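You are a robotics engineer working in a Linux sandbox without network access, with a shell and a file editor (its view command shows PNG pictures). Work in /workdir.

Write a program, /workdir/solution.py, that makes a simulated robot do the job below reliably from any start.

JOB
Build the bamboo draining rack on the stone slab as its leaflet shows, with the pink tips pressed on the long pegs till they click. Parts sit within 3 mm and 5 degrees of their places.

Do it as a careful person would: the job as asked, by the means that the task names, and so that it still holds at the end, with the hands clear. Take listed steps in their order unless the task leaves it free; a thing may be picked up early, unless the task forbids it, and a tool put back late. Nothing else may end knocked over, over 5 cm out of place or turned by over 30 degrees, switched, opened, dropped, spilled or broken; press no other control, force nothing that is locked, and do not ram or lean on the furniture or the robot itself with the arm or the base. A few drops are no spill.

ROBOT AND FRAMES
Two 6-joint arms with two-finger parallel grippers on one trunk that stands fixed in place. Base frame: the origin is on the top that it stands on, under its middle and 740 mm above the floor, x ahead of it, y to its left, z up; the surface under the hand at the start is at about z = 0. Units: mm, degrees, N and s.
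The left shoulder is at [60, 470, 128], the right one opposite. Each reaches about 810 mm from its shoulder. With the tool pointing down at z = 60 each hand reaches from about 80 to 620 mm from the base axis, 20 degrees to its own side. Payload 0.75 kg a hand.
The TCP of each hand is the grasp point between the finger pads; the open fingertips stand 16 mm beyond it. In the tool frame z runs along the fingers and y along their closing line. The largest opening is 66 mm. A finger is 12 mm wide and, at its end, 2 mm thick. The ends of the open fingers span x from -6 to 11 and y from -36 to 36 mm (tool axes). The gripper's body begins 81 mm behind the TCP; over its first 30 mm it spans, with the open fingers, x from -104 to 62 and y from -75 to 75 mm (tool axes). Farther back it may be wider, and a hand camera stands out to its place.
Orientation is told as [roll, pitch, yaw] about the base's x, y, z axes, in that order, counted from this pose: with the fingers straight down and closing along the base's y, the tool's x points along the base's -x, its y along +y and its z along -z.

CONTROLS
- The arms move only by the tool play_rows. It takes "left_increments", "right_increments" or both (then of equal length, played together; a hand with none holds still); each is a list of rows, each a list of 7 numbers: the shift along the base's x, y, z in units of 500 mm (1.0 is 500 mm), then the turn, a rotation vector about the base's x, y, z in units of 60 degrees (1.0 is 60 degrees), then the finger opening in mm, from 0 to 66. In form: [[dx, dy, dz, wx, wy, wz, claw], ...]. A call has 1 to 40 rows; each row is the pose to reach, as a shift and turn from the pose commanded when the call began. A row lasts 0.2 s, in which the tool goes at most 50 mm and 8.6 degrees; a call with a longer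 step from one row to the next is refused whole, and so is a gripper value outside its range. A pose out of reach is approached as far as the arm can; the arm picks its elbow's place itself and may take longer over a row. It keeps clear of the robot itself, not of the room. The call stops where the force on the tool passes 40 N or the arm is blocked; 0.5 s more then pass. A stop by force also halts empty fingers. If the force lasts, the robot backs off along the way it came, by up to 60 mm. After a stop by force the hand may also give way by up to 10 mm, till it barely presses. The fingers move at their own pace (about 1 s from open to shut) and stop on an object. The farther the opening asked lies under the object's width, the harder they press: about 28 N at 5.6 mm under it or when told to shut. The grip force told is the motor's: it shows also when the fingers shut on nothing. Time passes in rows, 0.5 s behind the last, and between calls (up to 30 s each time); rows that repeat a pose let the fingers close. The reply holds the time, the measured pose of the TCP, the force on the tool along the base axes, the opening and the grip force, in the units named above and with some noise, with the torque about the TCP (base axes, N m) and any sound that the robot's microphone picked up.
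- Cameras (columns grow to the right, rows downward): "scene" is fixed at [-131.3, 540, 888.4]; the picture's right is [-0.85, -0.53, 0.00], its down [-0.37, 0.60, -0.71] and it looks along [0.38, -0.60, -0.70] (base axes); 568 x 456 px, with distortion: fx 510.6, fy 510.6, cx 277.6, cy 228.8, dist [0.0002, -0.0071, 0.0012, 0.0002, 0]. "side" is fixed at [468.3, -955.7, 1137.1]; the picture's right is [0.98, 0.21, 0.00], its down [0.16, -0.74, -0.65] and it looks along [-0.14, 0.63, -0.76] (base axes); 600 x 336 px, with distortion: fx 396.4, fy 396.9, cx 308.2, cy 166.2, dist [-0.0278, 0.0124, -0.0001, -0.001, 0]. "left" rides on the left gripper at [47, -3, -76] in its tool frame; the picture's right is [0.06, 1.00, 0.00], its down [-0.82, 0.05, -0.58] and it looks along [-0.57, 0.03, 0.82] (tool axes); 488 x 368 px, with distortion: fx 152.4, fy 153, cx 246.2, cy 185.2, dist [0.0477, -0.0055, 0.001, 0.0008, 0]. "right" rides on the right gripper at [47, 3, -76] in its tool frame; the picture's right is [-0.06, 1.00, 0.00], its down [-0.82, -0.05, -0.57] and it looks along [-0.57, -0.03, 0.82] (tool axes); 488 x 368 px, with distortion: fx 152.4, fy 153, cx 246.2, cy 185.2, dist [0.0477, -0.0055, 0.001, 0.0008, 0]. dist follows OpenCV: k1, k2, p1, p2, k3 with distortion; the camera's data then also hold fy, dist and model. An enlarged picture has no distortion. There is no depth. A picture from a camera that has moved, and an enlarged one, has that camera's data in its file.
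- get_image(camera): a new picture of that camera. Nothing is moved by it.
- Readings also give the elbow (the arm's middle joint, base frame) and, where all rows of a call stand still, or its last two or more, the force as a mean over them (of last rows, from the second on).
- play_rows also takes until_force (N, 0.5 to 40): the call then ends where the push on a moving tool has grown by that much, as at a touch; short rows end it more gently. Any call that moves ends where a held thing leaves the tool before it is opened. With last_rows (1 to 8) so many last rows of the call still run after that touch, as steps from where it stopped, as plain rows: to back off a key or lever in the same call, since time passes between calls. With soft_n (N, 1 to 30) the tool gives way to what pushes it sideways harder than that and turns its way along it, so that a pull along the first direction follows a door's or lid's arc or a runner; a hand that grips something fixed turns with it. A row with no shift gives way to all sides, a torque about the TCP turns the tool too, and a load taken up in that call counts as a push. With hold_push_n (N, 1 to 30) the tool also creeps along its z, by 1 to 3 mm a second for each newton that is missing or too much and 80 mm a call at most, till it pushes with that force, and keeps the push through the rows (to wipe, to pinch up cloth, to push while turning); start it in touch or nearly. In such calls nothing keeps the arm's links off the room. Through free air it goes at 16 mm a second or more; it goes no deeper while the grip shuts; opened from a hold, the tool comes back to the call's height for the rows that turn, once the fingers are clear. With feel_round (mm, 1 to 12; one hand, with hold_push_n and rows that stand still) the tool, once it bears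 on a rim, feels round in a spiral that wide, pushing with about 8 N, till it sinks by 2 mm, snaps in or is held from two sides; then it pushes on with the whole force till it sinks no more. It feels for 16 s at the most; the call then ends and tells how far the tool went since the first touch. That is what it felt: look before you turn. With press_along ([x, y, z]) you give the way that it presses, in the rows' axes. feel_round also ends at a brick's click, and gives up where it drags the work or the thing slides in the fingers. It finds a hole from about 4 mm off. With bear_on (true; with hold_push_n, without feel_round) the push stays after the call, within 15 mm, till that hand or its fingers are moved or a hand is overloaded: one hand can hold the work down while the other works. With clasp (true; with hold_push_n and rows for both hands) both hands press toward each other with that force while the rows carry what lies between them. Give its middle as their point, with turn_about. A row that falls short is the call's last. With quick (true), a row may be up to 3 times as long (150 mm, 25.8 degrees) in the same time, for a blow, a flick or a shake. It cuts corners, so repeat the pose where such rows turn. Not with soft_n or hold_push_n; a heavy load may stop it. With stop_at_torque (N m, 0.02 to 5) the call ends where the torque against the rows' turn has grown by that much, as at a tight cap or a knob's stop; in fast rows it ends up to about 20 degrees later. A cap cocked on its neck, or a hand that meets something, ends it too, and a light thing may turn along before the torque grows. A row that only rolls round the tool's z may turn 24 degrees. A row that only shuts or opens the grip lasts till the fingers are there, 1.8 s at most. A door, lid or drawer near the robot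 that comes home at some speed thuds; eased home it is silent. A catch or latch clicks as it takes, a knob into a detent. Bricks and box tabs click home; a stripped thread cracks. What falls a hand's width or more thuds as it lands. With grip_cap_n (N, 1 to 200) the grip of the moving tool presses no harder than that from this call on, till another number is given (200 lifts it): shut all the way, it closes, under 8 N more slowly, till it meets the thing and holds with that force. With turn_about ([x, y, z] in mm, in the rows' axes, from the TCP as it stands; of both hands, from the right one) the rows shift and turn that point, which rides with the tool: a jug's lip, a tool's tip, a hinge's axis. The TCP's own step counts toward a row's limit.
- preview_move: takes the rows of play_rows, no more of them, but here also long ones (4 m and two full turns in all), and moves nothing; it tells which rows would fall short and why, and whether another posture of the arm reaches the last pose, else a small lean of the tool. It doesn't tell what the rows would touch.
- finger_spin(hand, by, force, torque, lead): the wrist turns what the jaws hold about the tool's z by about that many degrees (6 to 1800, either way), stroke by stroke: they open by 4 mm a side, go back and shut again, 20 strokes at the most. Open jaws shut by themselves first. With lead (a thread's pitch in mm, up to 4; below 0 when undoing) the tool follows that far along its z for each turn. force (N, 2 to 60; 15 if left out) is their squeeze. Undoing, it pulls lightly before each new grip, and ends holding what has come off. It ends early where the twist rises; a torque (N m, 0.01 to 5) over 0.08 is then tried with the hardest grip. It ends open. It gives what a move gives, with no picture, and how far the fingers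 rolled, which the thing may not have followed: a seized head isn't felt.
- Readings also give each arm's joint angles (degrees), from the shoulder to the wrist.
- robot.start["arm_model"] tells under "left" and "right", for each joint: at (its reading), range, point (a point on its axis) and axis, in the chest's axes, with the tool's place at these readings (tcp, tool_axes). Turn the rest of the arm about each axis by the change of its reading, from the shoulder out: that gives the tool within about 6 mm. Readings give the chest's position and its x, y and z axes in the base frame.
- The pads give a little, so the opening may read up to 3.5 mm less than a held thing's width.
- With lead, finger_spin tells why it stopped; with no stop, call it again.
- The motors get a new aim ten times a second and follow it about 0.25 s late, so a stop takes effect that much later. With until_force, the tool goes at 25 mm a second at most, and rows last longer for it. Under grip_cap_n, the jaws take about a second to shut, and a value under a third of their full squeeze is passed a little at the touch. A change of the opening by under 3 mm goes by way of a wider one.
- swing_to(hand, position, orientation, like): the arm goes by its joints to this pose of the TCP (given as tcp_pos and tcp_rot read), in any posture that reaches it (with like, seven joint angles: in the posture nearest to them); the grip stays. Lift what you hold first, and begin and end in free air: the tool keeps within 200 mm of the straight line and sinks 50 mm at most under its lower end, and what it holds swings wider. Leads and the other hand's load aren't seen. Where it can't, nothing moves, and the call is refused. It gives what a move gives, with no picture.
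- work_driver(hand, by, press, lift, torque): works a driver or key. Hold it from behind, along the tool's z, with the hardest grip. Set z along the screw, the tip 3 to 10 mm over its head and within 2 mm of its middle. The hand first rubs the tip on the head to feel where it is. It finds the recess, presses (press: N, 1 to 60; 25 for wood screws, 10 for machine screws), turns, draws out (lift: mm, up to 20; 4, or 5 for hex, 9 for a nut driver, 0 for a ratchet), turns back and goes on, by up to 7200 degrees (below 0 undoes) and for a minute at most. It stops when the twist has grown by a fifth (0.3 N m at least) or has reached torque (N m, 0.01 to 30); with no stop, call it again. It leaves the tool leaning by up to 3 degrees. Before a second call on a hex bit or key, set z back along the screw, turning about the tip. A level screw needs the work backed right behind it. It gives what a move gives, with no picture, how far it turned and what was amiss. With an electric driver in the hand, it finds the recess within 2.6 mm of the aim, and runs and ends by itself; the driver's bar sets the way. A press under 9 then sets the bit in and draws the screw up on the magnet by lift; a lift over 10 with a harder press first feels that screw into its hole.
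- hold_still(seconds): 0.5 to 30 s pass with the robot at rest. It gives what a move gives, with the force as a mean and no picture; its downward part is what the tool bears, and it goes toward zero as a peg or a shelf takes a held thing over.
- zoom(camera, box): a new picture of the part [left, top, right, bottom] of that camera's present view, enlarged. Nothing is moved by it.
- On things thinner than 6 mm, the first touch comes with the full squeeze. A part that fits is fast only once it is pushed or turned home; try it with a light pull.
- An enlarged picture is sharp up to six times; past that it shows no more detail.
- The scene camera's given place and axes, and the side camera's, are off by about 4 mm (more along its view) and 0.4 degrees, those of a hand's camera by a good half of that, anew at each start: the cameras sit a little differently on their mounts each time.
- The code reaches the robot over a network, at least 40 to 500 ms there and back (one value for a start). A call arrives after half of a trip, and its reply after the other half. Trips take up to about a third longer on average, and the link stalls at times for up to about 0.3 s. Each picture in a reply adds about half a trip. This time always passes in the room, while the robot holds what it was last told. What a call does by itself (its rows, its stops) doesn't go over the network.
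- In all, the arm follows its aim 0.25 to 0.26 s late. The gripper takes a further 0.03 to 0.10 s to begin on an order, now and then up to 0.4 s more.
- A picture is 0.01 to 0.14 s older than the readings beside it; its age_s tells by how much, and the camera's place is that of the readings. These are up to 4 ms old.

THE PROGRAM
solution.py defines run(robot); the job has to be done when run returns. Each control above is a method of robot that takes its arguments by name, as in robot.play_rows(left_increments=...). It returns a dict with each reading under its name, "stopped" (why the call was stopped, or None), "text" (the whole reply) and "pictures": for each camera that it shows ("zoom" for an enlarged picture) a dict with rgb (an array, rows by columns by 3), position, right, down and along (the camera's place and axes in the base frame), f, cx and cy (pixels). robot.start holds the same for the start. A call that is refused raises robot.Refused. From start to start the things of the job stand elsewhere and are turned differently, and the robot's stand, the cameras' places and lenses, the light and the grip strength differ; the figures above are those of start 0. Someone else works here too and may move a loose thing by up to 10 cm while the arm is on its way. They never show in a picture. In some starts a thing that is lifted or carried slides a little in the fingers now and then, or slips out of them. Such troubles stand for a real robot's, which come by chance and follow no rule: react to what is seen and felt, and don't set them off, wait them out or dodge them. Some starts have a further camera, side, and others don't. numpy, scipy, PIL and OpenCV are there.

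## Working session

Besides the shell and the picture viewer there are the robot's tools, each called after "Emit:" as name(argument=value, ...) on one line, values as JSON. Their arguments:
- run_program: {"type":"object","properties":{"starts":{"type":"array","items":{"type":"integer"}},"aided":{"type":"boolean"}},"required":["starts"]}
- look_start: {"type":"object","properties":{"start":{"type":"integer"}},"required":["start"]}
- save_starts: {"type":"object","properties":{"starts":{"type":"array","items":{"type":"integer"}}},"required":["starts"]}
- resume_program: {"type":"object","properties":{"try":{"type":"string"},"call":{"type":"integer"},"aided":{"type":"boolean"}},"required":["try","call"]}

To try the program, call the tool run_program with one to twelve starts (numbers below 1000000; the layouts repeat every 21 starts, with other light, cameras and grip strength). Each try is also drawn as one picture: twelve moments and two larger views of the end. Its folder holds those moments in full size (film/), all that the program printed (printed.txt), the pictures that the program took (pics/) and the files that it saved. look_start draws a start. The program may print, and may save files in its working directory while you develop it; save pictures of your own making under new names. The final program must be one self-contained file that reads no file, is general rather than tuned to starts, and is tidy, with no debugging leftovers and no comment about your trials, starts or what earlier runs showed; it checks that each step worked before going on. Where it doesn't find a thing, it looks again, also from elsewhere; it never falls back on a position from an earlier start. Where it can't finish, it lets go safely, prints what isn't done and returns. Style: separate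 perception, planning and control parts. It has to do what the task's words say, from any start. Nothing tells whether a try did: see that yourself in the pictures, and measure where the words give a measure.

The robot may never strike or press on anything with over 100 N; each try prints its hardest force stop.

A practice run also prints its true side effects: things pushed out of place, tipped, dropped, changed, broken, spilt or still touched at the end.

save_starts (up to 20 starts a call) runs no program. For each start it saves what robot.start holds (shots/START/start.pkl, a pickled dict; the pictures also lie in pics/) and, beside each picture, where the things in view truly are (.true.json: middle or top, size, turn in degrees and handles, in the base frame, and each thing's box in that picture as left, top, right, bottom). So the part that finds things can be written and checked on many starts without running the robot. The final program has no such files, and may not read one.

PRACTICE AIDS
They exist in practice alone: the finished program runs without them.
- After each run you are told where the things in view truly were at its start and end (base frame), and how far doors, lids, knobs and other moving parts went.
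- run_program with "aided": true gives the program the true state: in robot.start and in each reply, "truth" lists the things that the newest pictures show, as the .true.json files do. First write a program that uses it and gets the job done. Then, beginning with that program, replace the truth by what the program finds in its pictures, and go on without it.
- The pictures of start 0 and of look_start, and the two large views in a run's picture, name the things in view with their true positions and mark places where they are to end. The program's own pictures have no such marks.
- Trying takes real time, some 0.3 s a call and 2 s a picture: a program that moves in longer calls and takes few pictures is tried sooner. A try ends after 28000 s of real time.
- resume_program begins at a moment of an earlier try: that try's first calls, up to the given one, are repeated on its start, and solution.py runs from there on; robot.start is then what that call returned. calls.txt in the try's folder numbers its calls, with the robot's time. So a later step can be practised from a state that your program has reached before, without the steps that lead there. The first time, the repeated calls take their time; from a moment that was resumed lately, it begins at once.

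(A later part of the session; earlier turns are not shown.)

```bash
cd /workdir; cat src/80_job.py
```

```text
# ======================================================================== control: the job

SURVEY = {"right": ((5, 250, -5), (45, 250, -5), (85, 230, -5), (70, 430, 10), (52, 460, 12), (28, 460, 12), (5, 430, 5),
                    (10, 260, 0)),
          "left": ((20, 430, 10), (38, 460, 12), (60, 450, 10), (85, 300, 0), (55, 300, 0))}
SURVEY_HEIGHT = 290.0
PATIENCE = 12


def root_of(thing):
    return root_of(thing.parent) if isinstance(thing.parent, Thing) else thing


class Builder:
    """Does the leaflet's steps."""

    def __init__(self, robot):
        self.belief = Belief()
        self.arms = [Arm(robot, self.belief, side) for side in ("right", "left")]
        self.eyes = [Eye(robot, self.belief, name) for name in ("scene", "side") if name in robot.start["pictures"]]
        self.scene = Scene(self.belief)
        self.planner = Planner(self.arms, self.scene)
        self.busy, self.seats = None, {}

    # ---- moving

    def travel(self, arm, goal):
        if self.busy not in (None, arm):
            self.park(self.busy)
        self.busy = arm
        arm.follow(route(arm, self.planner.terrain(arm.held), moving_points(arm), goal))

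    def visit(self, arm, tool):
        """Takes a hand's camera to a place from which to look."""
        arm.grip = arm.grip if arm.held else WIDE_OPEN
        self.travel(arm, tool)

    def park(self, arm):
        self.visit(arm, view_pose(arm, 15, 260, 0, 280))
        self.busy = None

    def align(self, arm, goal, keys, tolerance, rounds):
        """Glides to a tool pose till the given points, in tool axes, lie within the tolerance of their aims."""
        for _ in range(rounds):
            arm.glide(goal)
            miss = np.linalg.norm((carry(arm.tool(), keys) - carry(goal, keys)) * (1, 1, 0.5), axis=1).max()
            if miss < tolerance:
                return
        if miss > 3:
            raise Trouble(f"the {arm.side} arm doesn't get to its aim")

    # ---- looking round

    def tour(self, swing=0):
        """Takes both hand cameras round over the table, calibrating them on the way; returns their views."""
        views = []
        for arm in [arm for arm in self.arms if arm.held] or self.arms:
            for bearing, radius, tilt in SURVEY[arm.side]:
                self.visit(arm, view_pose(arm, bearing + swing, radius, tilt, SURVEY_HEIGHT))
                if radius > 450:
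                    arm.glide(arm.tool())
                if radius <= 300 and not arm.held:
                    arm.eye.calibrate()
                views.append(self.scene.view(arm.eye))
                self.scene.discover(LARGE, views[-1:])
        return views

    def inspect(self, frame):
        """An enlarged view of a spot from close by."""
        arm, tool = self.planner.vantage(frame[:3, 3], 200)
        if self.busy is not arm or np.linalg.norm(arm.tool()[:3, 3] - tool[:3, 3]) > 60:
            self.visit(arm, tool)
        return [self.scene.close_view(self.scene.view(arm.eye), frame)]

    def survey(self):
        views = self.tour()
        self.scene.review(views)
        views += [self.scene.view(eye, eye.wide) for eye in self.eyes]
        for swing in (-9, 9, None):
            self.scene.clutter = carve(views, self.belief.things)
            self.scene.discover(SMALL, views, self.inspect)
            if swing is None or not self.scene.missing(COUNTS):
                break
            views = self.tour(swing) + views[:13]
            self.scene.discover(LARGE, views)
        self.scene.clutter = carve(views, self.belief.things)

    def seek(self, thing):
        """Looks from several places for a thing that has been moved."""
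        spot, views = thing.pose()[:3, 3] * (1, 1, 0), []
        region = WORKTOP & (np.linalg.norm(GRID - spot[:2], axis=-1) < 150)
        for height in (220, 250, 280):
            arm, tool = self.planner.vantage(spot, height, [view.camera()[:3, 3] for view in views])
            self.visit(arm, tool)
            views.append(self.scene.view(arm.eye))
            closer = (lambda frame: [self.scene.close_view(views[-1], frame)]) if thing.kind in SMALL else (lambda frame: views)
            if self.scene.locate(thing, find(thing.kind, views, region), closer):
                thing.astray = False
                return
        for member in self.scene.family(thing):
            self.belief.remove(member)
        raise Trouble(f"the {thing.kind} can't be found")

    @staticmethod
    def miss(thing):
        thing.astray = True
        return Trouble(f"the {thing.kind} isn't where it was")

    # ---- taking a part

    def pick(self, move):
        arm, thing, hold = move.arm, move.thing, HOLDS[move.thing.kind]
        above, root = thing.shape.high[2] - hold.height, root_of(thing)
        arm.grip = opening_for(self.planner.terrain(thing), thing.pose() @ move.grasp, hold)
        self.travel(arm, raised(thing.pose() @ move.grasp, above + HOVER))
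        self.belief.loosen(root, sliding(root.kind, 1.2, 0.5))
        self.scene.look(arm.eye)
        if self.scene.look(arm.eye, around(raised(thing.pose(), thing.shape.high[2]), 45)).get(thing, 0) < 0.45:
            raise self.miss(root)
        self.planner.shun(arm, thing.pose() @ move.grasp, 3)
        pads = np.array([(FINGERTIP_X, 0, FINGERTIP_Z)])
        if arm.grip - hold.width < 14:
            self.align(arm, raised(thing.pose() @ move.grasp, above + 4), pads, 1.0, 3)
        self.align(arm, thing.pose() @ move.grasp, pads, 1.3, 3)
        stood, opening = thing.pose(), arm.grip
        arm.set_grip(0)
        if not -4 < arm.width() - hold.width < 2:
            arm.set_grip(opening)
            raise self.miss(root)
        self.take(arm, thing, stood)
        if thing.kind.endswith("peg"):
            arm.relax()
            arm.glide(raised(arm.tool(), 26), 2.5, settle=False)
            self.belief.loosen(root, sliding(root.kind, 2.5, 1))

    def take(self, arm, thing, stood):
        """Hands a part over to the arm in the filter; the pads have centred it and squared it up."""
        held = inverse(arm.tool()) @ stood
        axis = 1 if HOLDS[thing.kind].symmetry <= 2 else None
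        across = held[:3, 1] * np.sign(held[1, 1]) if axis else unit(np.array([0, 1, 0]) - held[1, 2] * held[:3, 2])
        held[:3, :3] = turn(np.cross(across, (0, 1, 0))) @ held[:3, :3]
        held[1, 3] = 0.0
        self.belief.put(thing, arm.hand, held, spread((1.0, 0.35, 1.0), (0.5, 1.2, 0.5)), arm.tool())
        arm.held = thing

    # ---- setting a part down

    def release(self, arm, parent, sigma):
        thing, hold = arm.held, HOLDS[arm.held.kind]
        arm.relax()
        where = thing.pose()
        arm.held = None
        self.belief.put(thing, parent, where if parent is None else inverse(parent.pose()) @ where, sigma)
        arm.set_grip(opening_for(self.planner.terrain(thing), arm.tool(), hold))
        arm.follow(rise(arm, arm.tool(), arm.tool()[2, 3] + thing.shape.high[2] - hold.height + HOVER))

    def sight_held(self, arm, points):
        """Looks at the held part, which may have slid along the pads; returns the support of the things in view."""
        thing = arm.held
        for slide in (1.5, 6.0, 15.0):
            self.belief.loosen(thing, spread((slide, 0.1, slide), (0.2, 1.3 * slide, 0.2)), arm.tool())
            wide = self.scene.look(arm.eye)
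            if self.scene.look(arm.eye, points).get(thing, 0) > 0.45:
                return wide
        raise Trouble(f"the {thing.kind} can't be made out in the hand")

    def set_down(self, arm, seat):
        thing = arm.held
        self.sight_held(arm, around(thing.pose(), 50))
        self.lower(arm, lambda height: raised(seat.pose(), height) @ inverse(thing.value), 18, -1, 2)
        self.release(arm, None, spread(1, 1))
        where = thing.pose()
        self.belief.put(thing, None, flat(*where[:2, 3], 0, yaw_of(where)), sliding(thing.kind, 2.5, 1))
        self.scene.look(arm.eye)

    @staticmethod
    def lower(arm, goal, start, end, push):
        """Goes down through the given heights with the friction shaken out, and bears on the part at the end."""
        heights = np.r_[np.linspace(start, end, int((start - end) / 2) + 4), [end] * 5]
        pushes = np.clip(np.arange(len(heights)) - len(heights) + 7, 0, 4) / 4 * push
        bearing = arm.bearing(arm.held.pose()[:3, 3], -UP)
        joints = np.array([arm.joints_for(goal(height)) for height in heights]) + pushes[:, None] * bearing
        arm.play(joints + shaking(np.r_[np.full(len(heights) - 3, 1.8), 1.2, 0.7, 0]))

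    @staticmethod
    def feel_round(arm, goal, height, radius):
        """Circles outward under a light push, so that the part finds its opening."""
        shares = np.r_[np.linspace(0.25, 1, 26), 0.7, 0.4, 0, 0]
        circle = [pose((share * radius * np.cos(i * 0.6), share * radius * np.sin(i * 0.6), 0)) @ goal(height)
                  for i, share in enumerate(shares)]
        bearing = arm.bearing(arm.held.pose()[:3, 3], -2 * UP)
        arm.play(np.array([arm.joints_for(tool) for tool in circle]) + bearing + shaking(1.8 * np.ceil(shares)))

    def insert(self, arm, seat):
        """Lines the held part up over its seat and feels it home; False if it stays on the rim."""
        thing, slab = arm.held, root_of(seat.base)

        def goal(height):
            return raised(seat.pose(), height) @ inverse(thing.value)

        mouth = around(raised(seat.pose(), seat.depth), 45)
        self.belief.loosen(slab, sliding("slab", 0.8, 0.25))
        if seat.base is not slab:
            self.belief.loosen(seat.base, spread((0.2, 0.2, 0.1), (0.6, 0.6, 0)))
        support = self.sight_held(arm, mouth)
        if np.median([support[member] for member in self.scene.family(slab) if member in support] or [0]) < 0.5:
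            raise self.miss(slab)
        arm.glide(goal(seat.depth + 4))
        self.scene.look(arm.eye, mouth)
        self.align(arm, goal(seat.depth + 2.5), carry(thing.value, seat.keys), 1.2, 2)
        entry, arm.clicked = seat.depth - 4, False
        self.lower(arm, goal, seat.depth + 2.5, entry, 0)
        if seat.miss(thing)[1] > entry + 2:
            self.feel_round(arm, goal, entry, 3.0)
        if seat.miss(thing)[1] > entry + 2:
            return arm.clicked
        self.lower(arm, goal, entry, 0, 3)
        if seat.kind == "tip":
            return self.press(arm, goal) or seat.miss(thing)[1] < 1
        if seat.miss(thing)[1] > 1.5:
            self.feel_round(arm, goal, 0, 2.0)
        return seat.miss(thing)[1] < 2.5

    def press(self, arm, goal):
        """Pushes harder and harder along the peg till the tip clicks."""
        bearing = arm.bearing(arm.held.pose()[:3, 3], -UP)
        for force in (6, 9, 12, 16, 20):
            if not arm.clicked:
                arm.play(arm.joints_for(goal(0)) + force * bearing + shaking([1.2, 1.2, 0.8, 0.5, 0]))
        return arm.clicked

    def place(self, move):
        arm, thing, seat = move.arm, move.thing, move.seat.spun(move.spin)
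        self.planner.shun(arm, seat.pose() @ inverse(thing.value), 1.5)
        self.travel(arm, raised(seat.pose(), seat.depth + 18) @ inverse(thing.value))
        if seat.base is None:
            return self.set_down(arm, seat)
        if not self.insert(arm, seat):
            raise Trouble(f"the {thing.kind} doesn't go in")
        self.release(arm, seat.base, spread(1.2, (0.4, 1.2, 0.8) if seat.keys.any() else (1.2, 1.2, 0)))
        self.scene.look(arm.eye, around(raised(thing.pose(), thing.shape.high[2]), 60))
        beside, above = seat.miss(thing)
        if (beside > 3.5 or above > 3) and not arm.clicked:
            raise Trouble(f"the {thing.kind} doesn't sit right")
        lean = 0.8 if thing.kind.endswith("peg") else 0.05
        self.belief.put(thing, seat.base, seat.frame, spread((0.3, 0.3, 0.1), (lean, lean, 0.1)))
        thing.built, move.seat.part = True, thing

    # ---- the steps

    def recover(self):
        """Takes the strain out of the busy arm and notes a part that has left its fingers."""
        arm = self.busy
        if arm is None:
            return
        thing = arm.held
        if thing and arm.width() < HOLDS[thing.kind].width - 5:
            where, arm.held, thing.astray = thing.pose(), None, True
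            self.belief.put(thing, None, flat(*where[:2, 3], 0, yaw_of(where)), sliding(thing.kind, 1, 1))
        with suppress(Trouble):
            arm.anchor(arm.linkage.q)

    def advance(self, kind, seats):
        """Seats one more part of a kind, or brings one within reach."""
        for thing in [thing for thing in self.belief.things if thing.astray]:
            self.seek(thing)
        things = [arm.held for arm in self.arms if arm.held] or self.scene.loose(kind)
        for _ in range(12):
            move = self.planner.next_move(things, seats)
            if move.cost >= FAR:
                break
            ends = [move.thing.pose() @ move.grasp, move.seat.spun(move.spin).pose() @ move.grasp]
            barred = [tool for tool in ends[move.arm.held is not None:] if not move.arm.reaches(tool)]
            if not barred:
                if move.arm.held is None:
                    self.pick(move)
                return self.place(move)
            self.planner.shun(move.arm, barred[0], FAR)
        raise Trouble(f"no arm can bring a {kind} to its place")

    def step(self, kind):
        """Fills the seats of one kind, for as long as there are parts and the setbacks are few."""
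        if kind not in self.seats:
            self.seats[kind] = seats_for(kind, self.scene)
        for _ in range(len(self.seats[kind]) + PATIENCE):
            seats = [seat for seat in self.seats[kind] if seat.part is None]
            if not seats or not self.scene.loose(kind):
                return
            try:
                self.advance(kind, seats)
            except Trouble as trouble:
                print(f"setback: {trouble}")
                self.recover()

    def build(self):
        for kind in ORDER:
            self.step(kind)
        self.park(self.busy)
```

```bash
cd /workdir; cat src/65_grasps.py src/70_arm.py
```

```text
# ======================================================================== planning: grasps

# How a kind of part is held: fingertip height over its foot, its width, offsets along it,
# tilts about the closing line (degrees), and how many turns leave it looking the same.
Hold = namedtuple("Hold", "height width offsets tilts symmetry")
HOLDS = {"rail": Hold(5, 22, (18,), (0, 15, -15), 1),
         "bar": Hold(5, 20, (0, 16, -16, 32, -32), (0, 15, 30, -15), 2),
         "plate": Hold(3.5, 58, (0,), (0, 15, 30, -15), 2),
         "long peg": Hold(92, 12, (0,), (0, 12, 24, 34), 24),
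         "short peg": Hold(54, 12, (0,), (0, 12, 24, 34), 24),
         "tip": Hold(4, 2 * TIP_RADIUS, (0,), (0, 12, 24, 34), 24),
         "cup": Hold(78, 2 * CUP_RADIUS, (0,), (0, 12, 24, 34), 24)}
EASY, FAR, HOVER = 9.0, 1e3, 25.0

# A way to move a part: the arm, the tool's pose in the part's frame, the seat and the part's spin in it.
Move = namedtuple("Move", "cost arm thing grasp seat spin")


def grasp_of(hold, offset, tilt):
    fingertips = pose((offset, 0, hold.height), turn((0, -tilt * DEG, 0)) @ TOOL_DOWN)
    return fingertips @ pose((-FINGERTIP_X, 0, -FINGERTIP_Z))


def opening_for(terrain, tool, hold):
    """The widest of a few openings round a part for which the fingers have room."""
    openings = np.minimum(hold.width + np.array([20, 15, 10]), WIDE_OPEN)
    room = [np.count_nonzero(terrain.depths(carry(tool, gripper_points(opening)))[:2] < 1) for opening in openings]
    return float(openings[np.argmax(room)])


def view_pose(arm, bearing, radius, tilt, height):
    """A tool pose by its bearing toward the middle of the table (degrees), its radius from the shoulder and its tilt."""
    swung = flat(*arm.chain.shoulder[:2], height, -np.sign(arm.chain.shoulder[1]) * bearing * DEG)
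    return swung @ pose((radius, 0, 0), turn((0, -tilt * DEG, 0)) @ TOOL_DOWN)


def outline_points(shape):
    """Points round a part, in its own frame."""
    return box_points(shape.low, shape.high, 12)


def moving_points(arm):
    """Points round the gripper and what it holds, in tool axes."""
    load = [carry(arm.held.value, outline_points(arm.held.shape))] if arm.held else []
    return np.vstack([gripper_points(arm.grip if arm.held is None else arm.width())] + load)


def awkwardness(chain, tool):
    """Nought for an easy posture, FAR for one that the arm can't hold steadily."""
    stretch, q = chain.stretch(tool), chain.joints(tool)
    wrist = tool[:3, 3] - chain.hand * tool[:3, 2] - chain.shoulder
    if stretch > 0.965 or chain.margin(q) < 4 * DEG or q[4] < 18 * DEG or abs(q[3]) > 100 * DEG or np.hypot(*wrist[:2]) < 120:
        return FAR
    return (max(0, stretch - 0.88) / 0.045) ** 2 + max(0, 1 - chain.margin(q) / (20 * DEG)) + 0.4 * abs(q[3]) + 0.1 * abs(q[5])


class Grasps:
    """The ways in which an arm may hold a part: tool poses in its frame, by style and by spin about its axis."""

    def __init__(self, arm, thing):
        self.arm, self.thing, hold = arm, thing, HOLDS[thing.kind]
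        self.spins = np.arange(max(hold.symmetry, 2)) * 2 * np.pi / max(hold.symmetry, 2)
        styles = list(itertools.product(hold.offsets, hold.tilts))
        firsts = [grasp_of(hold, offset, tilt) for offset, tilt in styles]
        self.dislikes = np.array([abs(offset) / 25 + (tilt / 26) ** 2 + 0.6 * (tilt < 0) for offset, tilt in styles])
        if arm.held is thing:
            firsts, self.dislikes = [inverse(thing.value)], np.zeros(1)
        self.poses = [[flat(0, 0, 0, spin) @ first for spin in self.spins] for first in firsts]

    def join(self, first, last, goal):
        """The cheapest move from the cost tables of its two ends."""
        total = first[:, :, None] + last[:, None, :] + self.dislikes[:, None, None]
        if HOLDS[self.thing.kind].symmetry == 1:
            total = total + FAR * (1 - np.eye(len(self.spins)))
        style, start, end = np.unravel_index(np.argmin(total), total.shape)
        return Move(total[style, start, end], self.arm, self.thing, self.poses[style][start], goal, self.spins[end] - self.spins[start])


class Planner:
    """Chooses arms, grasps and resting places."""

    def __init__(self, arms, scene):
        self.arms, self.scene, self.shunned = arms, scene, []
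        self.fixtures = [column(0, 0, 54, 0, 70), column(0, 0, 24, 0, 300)]
        self.beyond_robot = np.linalg.norm(GRID, axis=-1) > 75
        for arm in arms:
            x, y, _ = arm.chain.shoulder
            self.fixtures += [column(x, y, 103, 0, 20), column(x, y, 86, 0, 165)]
            self.beyond_robot &= np.linalg.norm(GRID - (x, y), axis=-1) > 160

    def terrain(self, without=None):
        things = [thing for thing in self.scene.belief.things if thing is not without]
        solids = self.fixtures + [solid for thing in things for solid in solids_of(thing)]
        return Terrain(solids, self.scene.clutter * self.beyond_robot)

    def shun(self, arm, tool, penalty):
        """Makes a tool pose that didn't work out, and those like it, dearer."""
        self.shunned.append((arm, tool, penalty))

    def penalty(self, arm, tool):
        return sum(penalty for other, failed, penalty in self.shunned
                   if other is arm and np.linalg.norm((tool - failed)[:3, 3]) < 12 and np.abs(tool - failed)[:3, :3].max() < 0.23)

    def costs(self, grasps, terrain, frame):
        """The cost of each grasp of a part at a pose."""
        arm, shape, hold = grasps.arm, grasps.thing.shape, HOLDS[grasps.thing.kind]
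        table = np.full((len(grasps.poses), len(grasps.spins)), FAR)
        if np.linalg.norm(frame[:2, 3] - arm.chain.shoulder[:2]) > 780:
            return table
        gripper, own = gripper_points(min(hold.width + 10, WIDE_OPEN)), carry(frame, outline_points(shape))
        for style, index in np.ndindex(*table.shape):
            tool = frame @ grasps.poses[style][index]
            cost = awkwardness(arm.chain, tool)
            if cost < FAR:
                points = carry(tool, gripper)
                lift = max(terrain.lift(np.vstack([points, own])), shape.high[2] - hold.height + HOVER)
                short = max(arm.chain.stretch(raised(tool, lift)) - 0.96, 0)
                table[style, index] = cost + terrain.crowding(points) + (short / 0.015) ** 2 + self.penalty(arm, tool)
        return table

    def first_costs(self, grasps, terrain):
        """The cost of taking each grasp where the part is now; in the hand, only the present one is to be had."""
        if grasps.arm.held is grasps.thing:
            return np.where(grasps.spins == 0, 0, FAR)[None]
        return self.costs(grasps, terrain, grasps.thing.pose())

    def able(self, thing):
        """The arms that may move a part."""
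        return [arm for arm in self.arms if arm.held is thing] or self.arms

    def moves(self, things, seats):
        """For each seat, the best move there of each of the things by each arm, cheapest first."""
        found = [[] for _ in seats]
        starts = [self.terrain(thing) for thing in things]
        around = starts[0] if len(things) == 1 else self.terrain()
        for arm in self.able(things[0]):
            ends = [self.costs(Grasps(arm, things[0]), around, seat.pose()) for seat in seats]
            for thing, terrain in zip(things, starts):
                grasps = Grasps(arm, thing)
                first = self.first_costs(grasps, terrain)
                for options, seat, last in zip(found, seats, ends):
                    options.append(grasps.join(first, last, seat))
        return [sorted(options, key=lambda move: move.cost) for options in found]

    def detour(self, thing, seat):
        """The best move to a free place on the table, at the cost of going on from there to the seat as well."""
        terrain, outline = self.terrain(thing), outline_points(thing.shape)
        givers = [Grasps(arm, thing) for arm in self.able(thing)]
        takers = [Grasps(arm, Thing(thing.kind, NOWHERE)) for arm in self.arms]
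        giver, first = min(((grasps, self.first_costs(grasps, terrain)) for grasps in givers), key=lambda pair: pair[1].min())
        taker, last = min(((grasps, self.costs(grasps, terrain, seat.pose())) for grasps in takers), key=lambda pair: pair[1].min())
        shoulders = np.array([grasps.arm.chain.shoulder[:2] for grasps in (giver, taker)])
        spots = np.mgrid[90:560:20, -440:441:20].reshape(2, -1).T
        spots = spots[np.argsort(np.abs(np.linalg.norm(spots[:, None] - shoulders, axis=2) - 380).max(1))]
        yaws = np.arange(0, 360 / min(HOLDS[thing.kind].symmetry, 12), 30) * DEG
        frames = (flat(x, y, 0, yaw) for x, y in spots[:400] for yaw in yaws)
        options = [Move(FAR, *[None] * 5)]
        for frame in itertools.islice((frame for frame in frames if terrain.depths(carry(frame, outline))[-2] < 1), 30):
            move = giver.join(first, self.costs(giver, terrain, frame), Seat(thing.kind, None, frame, 0))
            onward = taker.join(self.costs(taker, terrain, frame), last, seat)
            options.append(move._replace(cost=move.cost + onward.cost + 1.5 * (terrain.depths(carry(frame, outline))[-1] > 1)))
        return min(options, key=lambda move: move.cost)

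    def next_move(self, things, seats):
        """A move to the seat that has the fewest easy ones, or by way of the table if it has none."""
        options = self.moves(things, seats)
        easy = [sum(move.cost < EASY for move in moves) for moves in options]
        index = min(range(len(seats)), key=lambda i: (easy[i] == 0, easy[i], -options[i][0].cost * (1 if easy[i] else -1)))
        move = options[index][0]
        if easy[index] or move.thing.kind.endswith("peg"):
            return move
        detour = min((self.detour(thing, seats[index]) for thing in things), key=lambda option: option.cost)
        return detour if detour.cost + 5 < move.cost else move

    def vantage(self, spot, height, used=()):
        """An arm and a tool pose from which its camera sees a spot well, if possible not from a place used before."""
        best = (np.inf, None, None)
        for arm in [arm for arm in self.arms if arm.held] or self.arms:
            bearing, points, terrain = np.arctan2(*(spot - arm.chain.shoulder)[1::-1]), moving_points(arm), self.terrain(arm.held)
            for swing, tilt, ahead in itertools.product((0, 45, -45, 90, -90, 140, -140), (0, 14, 28), (0, 70, 150)):
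                tool = flat(*spot[:2], height, bearing + swing * DEG) @ pose((-ahead, 0, 0), turn((0, -tilt * DEG, 0)) @ TOOL_DOWN)
                camera = tool @ arm.eye.node.value
                seen = carry(inverse(camera), spot)
                sight = spot + (0, 0, 25) + np.linspace(0.1, 0.9, 17)[:, None] * (camera[:3, 3] - spot)
                cost = (0.3 * awkwardness(arm.chain, tool) + max(terrain.lift(carry(tool, points)), 0) / 10 + ahead / 150
                        + 6 * abs(seen[1] / seen[2] + 0.4) + 3 * (terrain.depths(sight)[0] > 0) + abs(swing) / 200
                        + sum(3 * (np.linalg.norm(camera[:3, 3] - other) < 90) for other in used) + self.penalty(arm, tool))
                best = min(best, (cost, arm, tool), key=lambda option: option[0])
        return best[1:]

# ======================================================================== control: one arm

FRICTION = np.array([0.27, 0.7, -0.6, 0.7, 0.3, 0.45]) * DEG
STIFFNESS = np.array([100e3, 245e3, 210e3, 200e3, 75e3, 100e3])
ROW_SHIFT, ROW_TURN, MOST_ROWS = 45.0, 8.0 * DEG, 40


class Trouble(Exception):
    """A step didn't work out."""


def reading(reply, side):
    rotation = Rotation.from_euler("xyz", reply[side + "_tcp_rot"], degrees=True).as_matrix()
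    return pose(reply[side + "_tcp_pos"], rotation @ TOOL_DOWN)


def shaking(sizes):
    """Joint offsets that swing to and fro across the friction band, so that the joints follow their aim."""
    return (np.asarray(sizes) * (-1.0) ** np.arange(len(sizes))[::-1])[:, None] * FRICTION


class Sag:
    """Learns how far each joint's command has to lie from its aim: a small offset and a part due to weight."""

    def __init__(self, chain):
        self.chain = chain
        self.value = np.tile([0, -0.14 * DEG], (6, 1))
        self.cov = np.tile(np.diag(np.square([0.08 * DEG, 0.04 * DEG])), (6, 1, 1))

    def features(self, q):
        return np.c_[np.ones(6), self.chain.weights(q)]

    def at(self, q):
        return np.sum(self.value * self.features(q), 1)

    def learn(self, q, miss):
        features = self.features(q)
        lever = np.einsum("jab,jb->ja", self.cov, features)
        gain = lever / (np.sum(lever * features, 1) + (0.11 * DEG) ** 2)[:, None]
        self.value += gain * np.clip(miss, -0.4 * DEG, 0.4 * DEG)[:, None]
        self.cov -= gain[:, :, None] * lever[:, None, :]
        self.cov[:, 0, 0] += (0.015 * DEG) ** 2


class Arm:
    """Drives one soft arm to true poses."""

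    SETTLE = np.linspace(1.7, 0.5, 10)

    def __init__(self, robot, belief, side):
        self.robot, self.side = robot, side
        self.chain = Chain(robot.start["arm_model"][side], np.array(robot.start["chest position"]))
        self.command = reading(robot.start, side)
        self.eye = HandEye(robot, belief, side, self.chain, self.command)
        self.hand, self.linkage, self.sag = self.eye.hand, self.eye.linkage, Sag(self.chain)
        self.reply, self.grip, self.held = robot.start, WIDE_OPEN, None
        self.aim, self.clicked = self.linkage.q, False

    def tool(self):
        return self.hand.pose()

    def width(self):
        return self.reply[self.side + "_grip_width"]

    def force(self):
        return np.array(self.reply.get(self.side + "_mean force", self.reply[self.side + "_wrist_force"]))

    def joints_for(self, tool):
        return self.linkage.joints_for(tool @ inverse(self.hand.value))

    def tool_at(self, q):
        return self.linkage.tool_at(q) @ self.hand.value

    def command_for(self, q):
        return self.chain.tool(q + self.sag.at(q))

    def bearing(self, point, force):
        """The joint offsets that make the arm push with a force at a point."""
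        return self.chain.twists(self.linkage.q).T @ np.r_[force, np.cross(point, force)] / STIFFNESS

    def commands_for(self, joints):
        """The poses to command for these joint readings, with further ones between those that lie far apart."""
        commands, last = [], self.chain.joints(self.command)
        for aim in joints:
            q = aim + self.sag.at(aim)
            step = to_twist(inverse(self.chain.tool(last)) @ self.chain.tool(q))
            count = int(max(np.linalg.norm(step[:3]) / ROW_SHIFT, np.linalg.norm(step[3:]) / ROW_TURN) * 1.1) + 1
            commands += [self.chain.tool(last + (q - last) * (i + 1) / count) for i in range(count)]
            last = q
        return commands

    def rows_to(self, commands):
        """Rows for the given poses, with the turn counted on past half a round."""
        rows, turned = [], np.zeros(3)
        for command in commands:
            short = turn_of(command[:3, :3] @ self.command[:3, :3].T)
            turned = min(short, short - 2 * np.pi * unit(short), key=lambda way: np.linalg.norm(way - turned))
            rows.append(np.r_[(command[:3, 3] - self.command[:3, 3]) / 500, turned / (60 * DEG), self.grip].tolist())
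        return rows

    def reaches(self, tool):
        """Asks the robot whether it would go all the way down to a true pose, with a little to spare."""
        over = self.chain.within_reach(raised(tool, 100))
        commands = self.commands_for([self.joints_for(over), self.joints_for(raised(tool, -3))])
        rows = self.rows_to(commands[::-(len(commands) // 20 + 1)][::-1])
        try:
            short = self.robot.preview_move(**{self.side + "_increments": rows}).get(self.side + " hand would fall short")
        except self.robot.Refused:
            return True
        return str(len(rows)) not in re.findall(r"\d+", str(short).split("(")[0])

    def send(self, control, command, **arguments):
        """Makes one call that is to end with the given pose commanded, and takes in the reply."""
        try:
            self.reply = control(**arguments)
        except self.robot.Refused as refusal:
            raise Trouble(f"a move of the {self.side} arm was refused: {refusal}") from refusal
        self.command = command
        self.clicked |= any(sound in self.reply["text"] for sound in ("snap", "click"))
        self.eye.follow(reading(self.reply, self.side), self.width())
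        if self.reply["stopped"]:
            raise Trouble(f"the {self.side} arm was stopped: {self.reply['stopped']}")

    def play(self, joints):
        """Commands these joint readings, one a row."""
        commands, self.aim = self.commands_for(joints), joints[-1]
        while commands:
            rows = list(itertools.takewhile(lambda row: np.linalg.norm(row[3:6]) * 60 < 160, self.rows_to(commands[:MOST_ROWS])))
            self.send(self.robot.play_rows, commands[len(rows) - 1], **{self.side + "_increments": rows})
            commands = commands[len(rows):]
            if commands and np.linalg.norm((self.command_for(self.linkage.q) - self.command)[:3, 3]) > 18:
                raise Trouble(f"the {self.side} arm fell short on its way")

    def anchor(self, q):
        """Sets the command outright: rows only add to it, so a stop or a shortfall leaves it unknown."""
        self.command, self.aim = self.command_for(q), q
        angles = Rotation.from_matrix(self.command[:3, :3] @ TOOL_DOWN).as_euler("xyz", degrees=True)
        self.send(self.robot.swing_to, self.command, hand=self.side, position=self.command[:3, 3].tolist(),
                  orientation=angles.tolist(), like=self.reply[self.side + "_joint angles"])

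    def follow(self, tools):
        """Goes through true poses in free air."""
        self.play([self.joints_for(tool) for tool in tools])
        lag = np.linalg.norm((self.tool() - tools[-1])[:3, 3])
        self.anchor(self.aim if lag < 18 else self.linkage.q)
        if lag >= 18:
            raise Trouble(f"the {self.side} arm fell short of its aim")

    def glide(self, tool, step=8.0, settle=True):
        """A short, straight move with the friction shaken out on the way; to settle, the shaking dies down slowly."""
        start = self.tool()
        twist = to_twist(inverse(start) @ tool)
        count = int(max(np.linalg.norm(twist[:3]) / step, np.linalg.norm(twist[3:]) / (3 * DEG))) + 1
        joints = [self.joints_for(start @ from_twist(twist * (i + 1) / count)) for i in range(count)]
        sizes = np.r_[np.full(count, 1.5), self.SETTLE[:len(self.SETTLE) * settle], 0]
        self.play(np.array(joints + [joints[-1]] * (len(sizes) - count)) + shaking(sizes))
        if settle and np.abs(self.aim - self.linkage.q).max() < 0.8 * DEG:
            self.sag.learn(self.aim, self.aim - self.linkage.q)

        self.grip = float(opening)
        self.play([self.aim] * 3)

    def relax(self):
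        """Takes the push out of the joints."""
        self.play([self.linkage.q] * 2)
```

```bash
cd /workdir; cat src/00_math.py src/10_shapes.py src/30_chain.py
```

```text
"""Builds the bamboo draining rack on its slab with two soft arms and their hand cameras.

Perception fits edge models of the parts to the pictures and keeps all poses, with each arm's
calibration, in one Kalman filter. Planning picks clear, reachable grasps. Control closes the
loop over the joints' friction and feels the parts home. Units are mm, radians and N.
"""
import itertools
import re
from collections import namedtuple
from contextlib import contextmanager, suppress

import cv2
import numpy as np
from scipy.spatial.transform import Rotation

cv2.setNumThreads(1)

DEG = np.pi / 180
UP = np.array([0.0, 0.0, 1.0])
TOOL_DOWN = np.diag([-1.0, 1.0, -1.0])


# ======================================================================== poses

def unit(v):
    return v / np.maximum(np.linalg.norm(v, axis=-1, keepdims=True), 1e-9)


def wrap(angle):
    return (angle + np.pi) % (2 * np.pi) - np.pi


def skew(v):
    return np.array([[0, -v[2], v[1]], [v[2], 0, -v[0]], [-v[1], v[0], 0]])


def turn(rotvec):
    return cv2.Rodrigues(np.asarray(rotvec, float).reshape(3, 1))[0]


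def turn_of(matrix):
    return Rotation.from_matrix(matrix).as_rotvec()


def pose(position=(0, 0, 0), rotation=None):
    result = np.eye(4)
    result[:3, 3] = position
    if rotation is not None:
        result[:3, :3] = rotation
    return result


def flat(x, y, z=0.0, yaw=0.0):
    return pose((x, y, z), turn(UP * yaw))


def yaw_of(frame):
    return np.arctan2(frame[1, 0], frame[0, 0])


def tilt_of(frame):
    return np.arccos(np.clip(frame[2, 2], -1, 1))


def inverse(frame):
    return pose(-frame[:3, :3].T @ frame[:3, 3], frame[:3, :3].T)


def from_twist(twist):
    return pose(twist[:3], turn(twist[3:]))


def to_twist(frame):
    return np.r_[frame[:3, 3], turn_of(frame[:3, :3])]


def carry(frame, points):
    return np.asarray(points, float) @ frame[:3, :3].T + frame[:3, 3]


def adjoint(frame):
    """Maps a small motion in the frame's own axes to one about the base's origin."""
    result = np.zeros((6, 6))
    result[:3, :3] = result[3:, 3:] = frame[:3, :3]
    result[:3, 3:] = skew(frame[:3, 3]) @ frame[:3, :3]
    return result


def spread(shift, angle):
    """Six standard deviations from those of the shift (mm) and of the turn (degrees)."""
    return np.r_[np.broadcast_to(shift, 3), np.broadcast_to(angle, 3) * DEG]


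# ======================================================================== perception: shapes

def tone(rgb):
    """Brightness and two hues on a log scale, so that exposure and colour cast only shift them."""
    logs = np.log(np.asarray(rgb, np.float32) + 10)
    return logs @ np.array([[1 / 6, 1, -0.7], [1 / 6, 0, 1.4], [1 / 6, -1, -0.7]], np.float32)


TABLE, STONE, BAMBOO, PINK, WHITE, GREEN, STEEL = range(7)
TONES = tone([(150, 152, 155), (88, 90, 94), (205, 152, 85), (210, 145, 140), (215, 212, 208),
              (58, 68, 64), (150, 150, 150)])


class Shape:
    """A rigid part as boxes and upright cones, with points along the edges that it can show."""

    STEP = 1.5

    def __init__(self, material):
        self.material = material
        self.boxes, self.cones, self.holes, self.rows = [], [], [], []

    def add_box(self, low, high):
        self.boxes.append((low, high))

    def add_point(self, corner, along, face, other, fillet):
        """A point of the edge, rounded by the fillet, between two faces with the given normals."""
        face, other = np.array(face, float), np.array(other, float)
        self.rows.append(np.r_[corner - fillet * (face + other) / (1 + face @ other), along, face, other, fillet, 0])

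    def add_line(self, start, end, face, other, fillet, margin=1.0):
        start, end = np.array(start, float), np.array(end, float)
        along = unit(end - start)
        for s in np.arange(margin + self.STEP / 2, np.linalg.norm(end - start) - margin, self.STEP):
            self.add_point(start + s * along, along, face, other, fillet)

    def add_ring(self, x, y, z, radius, face=(0, 1), other=(0, 1), fillet=0.0):
        """A circular edge; the normals of its faces are given as (outward, upward)."""
        count = int(max(12, 2 * np.pi * radius / self.STEP))
        for angle in np.arange(count) * 2 * np.pi / count:
            out = np.array([np.cos(angle), np.sin(angle), 0])
            self.add_point(out * radius + (x, y, z), np.cross(UP, out), out * face[0] + UP * face[1],
                           out * other[0] + UP * other[1], fillet)

    def add_hole(self, x, y, z, radius, through=1e4):
        self.holes.append((x, y, z, radius, through))
        self.add_ring(x, y, z, radius)

    def add_turned(self, x, y, profile, material=None):
        """A turned solid from its profile of (radius, height, fillet), bottom first."""
        normals = [(0, -1)]
        for (r0, z0, f0), (r1, z1, f1) in zip(profile, profile[1:]):
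            normals.append(unit(np.array([z1 - z0, r0 - r1], float)))
            if z1 > z0:
                self.cones.append((x, y, r0, z0, r1, z1, self.material if material is None else material))
            if z1 > z0 and r0 == r1:
                for z in np.arange(z0 + f0 + self.STEP / 2, z1 - f1, self.STEP):
                    self.rows += [np.r_[x, y, z, UP, np.zeros(6), r0, side] for side in (-1, 1)]
        for (radius, z, fillet), face, other in zip(profile, normals, normals[1:] + [(0, 1)]):
            self.add_ring(x, y, z, radius, face, other, fillet)

    def add_prism(self, outline, half_width, fillet):
        """The edges of an anticlockwise outline in x and z, drawn out along y."""
        corners = np.array([(x, 0, z) for x, z in outline], float)
        across = np.array([0.0, 1.0, 0.0])
        for before, here, after in zip(np.roll(corners, 1, 0), corners, np.roll(corners, -1, 0)):
            face, last = unit(np.cross(across, after - here)), unit(np.cross(across, here - before))
            for side in (-across, across):
                self.add_line(here + side * half_width, after + side * half_width, face, side, fillet)
            if last @ (after - here) < 0:
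                self.add_line(here - across * half_width, here + across * half_width, face, last, fillet)

    def add_block(self, half_length, half_width, height, fillet):
        self.add_box((-half_length, -half_width, 0), (half_length, half_width, height))
        self.add_prism([(-half_length, 0), (half_length, 0), (half_length, height), (-half_length, height)],
                       half_width, fillet)

    def finish(self):
        self.rows = np.array(self.rows)
        self.rank = (np.arange(len(self.rows)) * 0.381966) % 1
        self.fillet = np.where(self.rows[:, 13] == 0, self.rows[:, 12], 0)
        self.boxes = np.array(self.boxes, float).reshape(-1, 2, 3)
        corners = [c for box in self.boxes for c in box]
        for x, y, r0, z0, r1, z1, _ in self.cones:
            corners += [(x - max(r0, r1), y - max(r0, r1), z0), (x + max(r0, r1), y + max(r0, r1), z1)]
        self.low, self.high = np.min(corners, 0), np.max(corners, 0)
        self.middle = (self.low + self.high) / 2
        return self

    def edges(self, eye):
        """Edge points and their tangents as seen from the eye, in the part's frame, and which show both faces."""
        centre, along, face, other = (self.rows[:, i:i + 3] for i in (0, 3, 6, 9))
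        radius, side = self.rows[:, 12:13], self.rows[:, 13:14]
        sight = eye - centre
        normal, outward = unit(np.cross(along, sight)), unit(face + other)
        normal *= np.where(side != 0, side, np.sign(np.sum(normal * outward, 1, keepdims=True)))
        both = (np.sum(face * sight, 1) > 0) & (np.sum(other * sight, 1) > 0)
        normal[both] = outward[both]
        return centre + radius * normal, along, both & (np.sum(face * other, 1) < 0.99)

    @staticmethod
    def enter(low, high, eye, rays):
        """Which rays meet a box, at what distance and through the face of which axis."""
        a, b = (low - eye) / rays, (high - eye) / rays
        near, far = np.minimum(a, b), np.maximum(a, b)
        first = np.maximum(np.maximum(near[:, 0], near[:, 1]), near[:, 2])
        last = np.minimum(np.minimum(far[:, 0], far[:, 1]), far[:, 2])
        return (first < last) & (last > 0), first, near

    def cast(self, eye, rays):
        """For each ray: distance to the first hit, the normal there and the material."""
        depth = np.full(len(rays), np.inf)
        normal = np.zeros((len(rays), 3))
        material = np.full(len(rays), self.material)
        for low, high in self.boxes:
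            meets, first, near = self.enter(low, high, eye, rays)
            hit = np.flatnonzero(meets & (first < depth))
            depth[hit], normal[hit] = first[hit], -np.eye(3)[near[hit].argmax(1)] * np.sign(rays[hit])
        for x, y, r0, z0, r1, z1, stuff in self.cones:
            origin = eye - (x, y, z0)
            slope = (r1 - r0) / (z1 - z0)
            base = r0 + slope * origin[2]
            a = rays[:, 0] ** 2 + rays[:, 1] ** 2 - (slope * rays[:, 2]) ** 2
            b = rays[:, :2] @ origin[:2] - base * slope * rays[:, 2]
            square = b * b - a * (origin[:2] @ origin[:2] - base * base)
            wall = (-b - np.sqrt(np.abs(square))) / np.where(np.abs(a) < 1e-12, 1e-12, a)
            height = origin[2] + wall * rays[:, 2]
            hit = (square > 0) & (height > 0) & (height < z1 - z0) & (wall > 0) & (wall < depth)
            outward = unit(origin[:2] + wall[hit, None] * rays[hit, :2])
            depth[hit], material[hit] = wall[hit], stuff
            normal[hit] = unit(np.c_[outward, np.full(len(outward), -slope)])
            for level, radius, sign in ((z1 - z0, r1, 1), (0, r0, -1)):
                lid = (level - origin[2]) / rays[:, 2]
                inside = np.sum((origin[:2] + lid[:, None] * rays[:, :2]) ** 2, 1) < radius ** 2
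                hit = inside & (lid > 0) & (lid < depth)
                depth[hit], normal[hit], material[hit] = lid[hit], UP * sign, stuff
        hit = np.flatnonzero(np.isfinite(depth))
        points = eye + depth[hit, None] * rays[hit]
        for x, y, z, radius, through in self.holes:
            inside = (np.hypot(points[:, 0] - x, points[:, 1] - y) < radius) & (np.abs(points[:, 2] - z) < 0.1)
            normal[hit[inside]] = -UP
            leave = points[inside] - rays[hit[inside]] / rays[hit[inside], 2:] * through
            depth[hit[inside][np.hypot(leave[:, 0] - x, leave[:, 1] - y) < radius]] = np.inf
        return depth, normal, material


SLAB_TOP, PIN_HEIGHT, PIN_X, GAUGE = 14.0, 8.0, 112.5, 50.0
RAIL_HEIGHT, NOTCH_FLOOR, NOTCHES, DOWEL_X, DOWEL_HEIGHT = 24.0, 16.0, (-135.0, -90.0, -45.0, 0.0), 95.0, 13.0
BAR_HEIGHT, BAR_LAP, PLATE_HEIGHT = 20.0, 6.0, 14.0
LONG_PEG, SHORT_PEG, SPIGOT, PEG_FOOT = 125.0, 80.0, 10.0, 20.0
HOLDER_TOP, HOLDER_FLOOR, HOLDER_PITCH, HOLDER_ROWS = 26.0, 6.0, 41.0, 22.0
TIP_RADIUS, TIP_HEIGHT = 8.5, 18.5
CUP_RADIUS, CUP_HEIGHT = 21.7, 105.0
EASED = 0.6


def slab_shape():
    shape = Shape(STONE)
    shape.add_box((-160, -80, 4), (160, 80, SLAB_TOP))
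    for s in (-1, 1):
        shape.add_line((-160, s * 80, SLAB_TOP), (160, s * 80, SLAB_TOP), UP, (0, s, 0), 2.5, 6)
        shape.add_line((s * 160, -80, SLAB_TOP), (s * 160, 80, SLAB_TOP), UP, (s, 0, 0), 2.5, 6)
        for x in (-PIN_X, PIN_X):
            shape.add_turned(x, s * GAUGE, [(3, SLAB_TOP, 0), (3, SLAB_TOP + PIN_HEIGHT, 1)], STEEL)
    return shape.finish()


def rail_shape():
    shape = Shape(BAMBOO)
    outline, ends = [(-155, 0), (155, 0), (155, RAIL_HEIGHT)], [155]
    for x in NOTCHES[::-1]:
        high, low = x + 10.35, x - 10.35
        outline += [(high, RAIL_HEIGHT), (high, NOTCH_FLOOR), (low, NOTCH_FLOOR), (low, RAIL_HEIGHT)]
        ends += [high, low]
        shape.add_hole(x, 0, NOTCH_FLOOR, 6.5)
    shape.add_prism(outline + [(-155, RAIL_HEIGHT)], 11, EASED)
    shape.add_box((-155, -11, 0), (155, 11, NOTCH_FLOOR))
    for high, low in np.reshape(ends + [-155], (-1, 2)):
        shape.add_box((low, -11, 0), (high, 11, RAIL_HEIGHT))
    shape.add_turned(DOWEL_X, 0, [(4, RAIL_HEIGHT, 0), (4, RAIL_HEIGHT + DOWEL_HEIGHT, 1.2)])
    return shape.finish()


def bar_shape():
    shape = Shape(BAMBOO)
    outline = [(72, 0), (72, BAR_HEIGHT), (-72, BAR_HEIGHT), (-72, 0)]
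    for x in (-GAUGE, GAUGE):
        outline += [(x - 11.5, 0), (x - 11.5, BAR_LAP), (x + 11.5, BAR_LAP), (x + 11.5, 0)]
        shape.add_hole(x, 0, BAR_HEIGHT, 6.5, BAR_HEIGHT - BAR_LAP)
    shape.add_prism(outline, 10, EASED)
    shape.add_box((-72, -10, BAR_LAP), (72, 10, BAR_HEIGHT))
    for low, high in ((-72, -GAUGE - 11.5), (11.5 - GAUGE, GAUGE - 11.5), (GAUGE + 11.5, 72)):
        shape.add_box((low, -10, 0), (high, 10, BAR_LAP))
    return shape.finish()


def plate_shape():
    shape = Shape(BAMBOO)
    shape.add_block(72, 29, PLATE_HEIGHT, EASED)
    for x, radius in ((-GAUGE, 4.6), (0, 22.4), (GAUGE, 4.6)):
        shape.add_hole(x, 0, PLATE_HEIGHT, radius, PLATE_HEIGHT)
    return shape.finish()


def peg_shape(length):
    shape = Shape(BAMBOO)
    neck = length - SPIGOT
    top = [(6, neck, 1.0), (4, neck, 0), (4, length, 1.2)] if length == LONG_PEG else [(6, length, 1.8)]
    shape.add_turned(0, 0, [(6, 0, 1.8)] + top)
    return shape.finish()


def holder_shape():
    shape = Shape(GREEN)
    shape.add_block(75.5, 37, HOLDER_TOP, 0.0)
    return shape.finish()


def tip_shape():
    shape = Shape(PINK)
    shape.add_turned(0, 0, [(TIP_RADIUS, 0, 0.5), (TIP_RADIUS, TIP_HEIGHT - 4, 0.5), (4.5, TIP_HEIGHT, 0.5)])
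    return shape.finish()


def cup_shape():
    shape = Shape(WHITE)
    shape.add_turned(0, 0, [(CUP_RADIUS, 0, 2), (CUP_RADIUS, CUP_HEIGHT, 0.6)])
    shape.add_hole(0, 0, CUP_HEIGHT, 18)
    return shape.finish()


SHAPES = {"slab": slab_shape(), "rail": rail_shape(), "bar": bar_shape(), "plate": plate_shape(),
          "long peg": peg_shape(LONG_PEG), "short peg": peg_shape(SHORT_PEG), "holder": holder_shape(),
          "tip": tip_shape(), "cup": cup_shape()}


# ======================================================================== kinematics

class Chain:
    """One arm as waist, shoulder, elbow and a three-joint wrist, sized from the robot's arm model."""

    END = turn((0, -np.pi / 2, 0)) @ TOOL_DOWN

    def __init__(self, model, chest):
        joints = [i for i, (low, high) in enumerate(model["range"]) if high > low]
        points = np.array(model["point"], float)[joints] + chest
        tool = pose(np.array(model["tcp"]) + chest, Rotation.from_matrix(np.array(model["tool_axes"]).T).as_matrix())
        self.shoulder = points[1]
        self.upper, self.fore = np.linalg.norm(points[2] - points[1]), np.linalg.norm(points[4] - points[2])
        self.hand = np.linalg.norm(tool[:3, 3] - points[4])
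        here = self.joints(tool)
        signs = np.sign(np.sum(self.twists(here)[3:].T * np.array(model["axis"])[joints], 1))
        travel = (np.array(model["range"])[joints] - np.array(model["at"])[joints, None]) * DEG
        self.limits = np.sort(here[:, None] + signs[:, None] * travel, 1)

    def stretch(self, tool):
        """Distance of the wrist from the shoulder, as a share of the straight arm."""
        return np.linalg.norm(tool[:3, 3] - self.hand * tool[:3, 2] - self.shoulder) / (self.upper + self.fore)

    def within_reach(self, tool):
        """The pose itself, or one drawn in level toward the shoulder till the arm is a little bent."""
        wrist = tool[:3, 3] - self.hand * tool[:3, 2] - self.shoulder
        most = np.sqrt(max((0.98 * (self.upper + self.fore)) ** 2 - wrist[2] ** 2, 1))
        return pose(np.r_[wrist[:2] * min(most / np.hypot(*wrist[:2]) - 1, 0), 0]) @ tool

    def joints(self, tool):
        """Elbow-up joint angles for a pose; beyond reach, those of the straight arm."""
        wrist = tool[:3, 3] - self.hand * tool[:3, 2] - self.shoulder
        waist, span = np.arctan2(wrist[1], wrist[0]), np.linalg.norm(wrist)
        bend = np.arccos(np.clip((span ** 2 - self.upper ** 2 - self.fore ** 2) / (2 * self.upper * self.fore), -1, 1))
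        dip = -np.arcsin(wrist[2] / span) - np.arctan2(self.fore * np.sin(bend), self.upper + self.fore * np.cos(bend))
        m = (turn(UP * waist) @ turn((0, dip + bend, 0))).T @ tool[:3, :3] @ self.END.T
        return np.array([waist, dip, bend, np.arctan2(m[1, 0], -m[2, 0]), np.arccos(np.clip(m[0, 0], -1, 1)),
                         np.arctan2(m[0, 1], m[0, 2])])

    def links(self, q):
        """The six joint axes, a point on each, and the tool's pose."""
        waist = turn(UP * q[0])
        upper = waist @ turn((0, q[1], 0))
        fore = upper @ turn((0, q[2], 0))
        rolled = fore @ turn((q[3], 0, 0))
        bent = rolled @ turn((0, q[4], 0))
        elbow = self.shoulder + self.upper * upper[:, 0]
        wrist = elbow + self.fore * fore[:, 0]
        axes = np.array([UP, waist[:, 1], waist[:, 1], fore[:, 0], rolled[:, 1], bent[:, 0]])
        points = np.array([self.shoulder, self.shoulder, elbow, wrist, wrist, wrist])
        return axes, points, pose(wrist + self.hand * bent[:, 0], bent @ turn((q[5], 0, 0)) @ self.END)

    def tool(self, q):
        return self.links(q)[2]

    def twists(self, q):
        """The tool's motion about the base's origin for each joint, as columns."""
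        axes, points, _ = self.links(q)
        return np.c_[np.cross(points, axes), axes].T

    def weights(self, q):
        """The torque (N m) that the links' rough weights put on each joint."""
        axes, points, tool = self.links(q)
        middles = (points[1:4] + np.vstack([points[2:4], tool[:3, 3]])) / 2
        moments = np.cross(middles - points[:, None], -UP) * np.array([0.008, 0.007, 0.009])[:, None]
        beyond = np.arange(3) >= np.array([0, 0, 1, 2, 2, 2])[:, None]
        return np.einsum("jl,jlc,jc->j", beyond, moments, axes)

    def margin(self, q):
        return np.min(np.minimum(q - self.limits[:, 0], self.limits[:, 1] - q))
```

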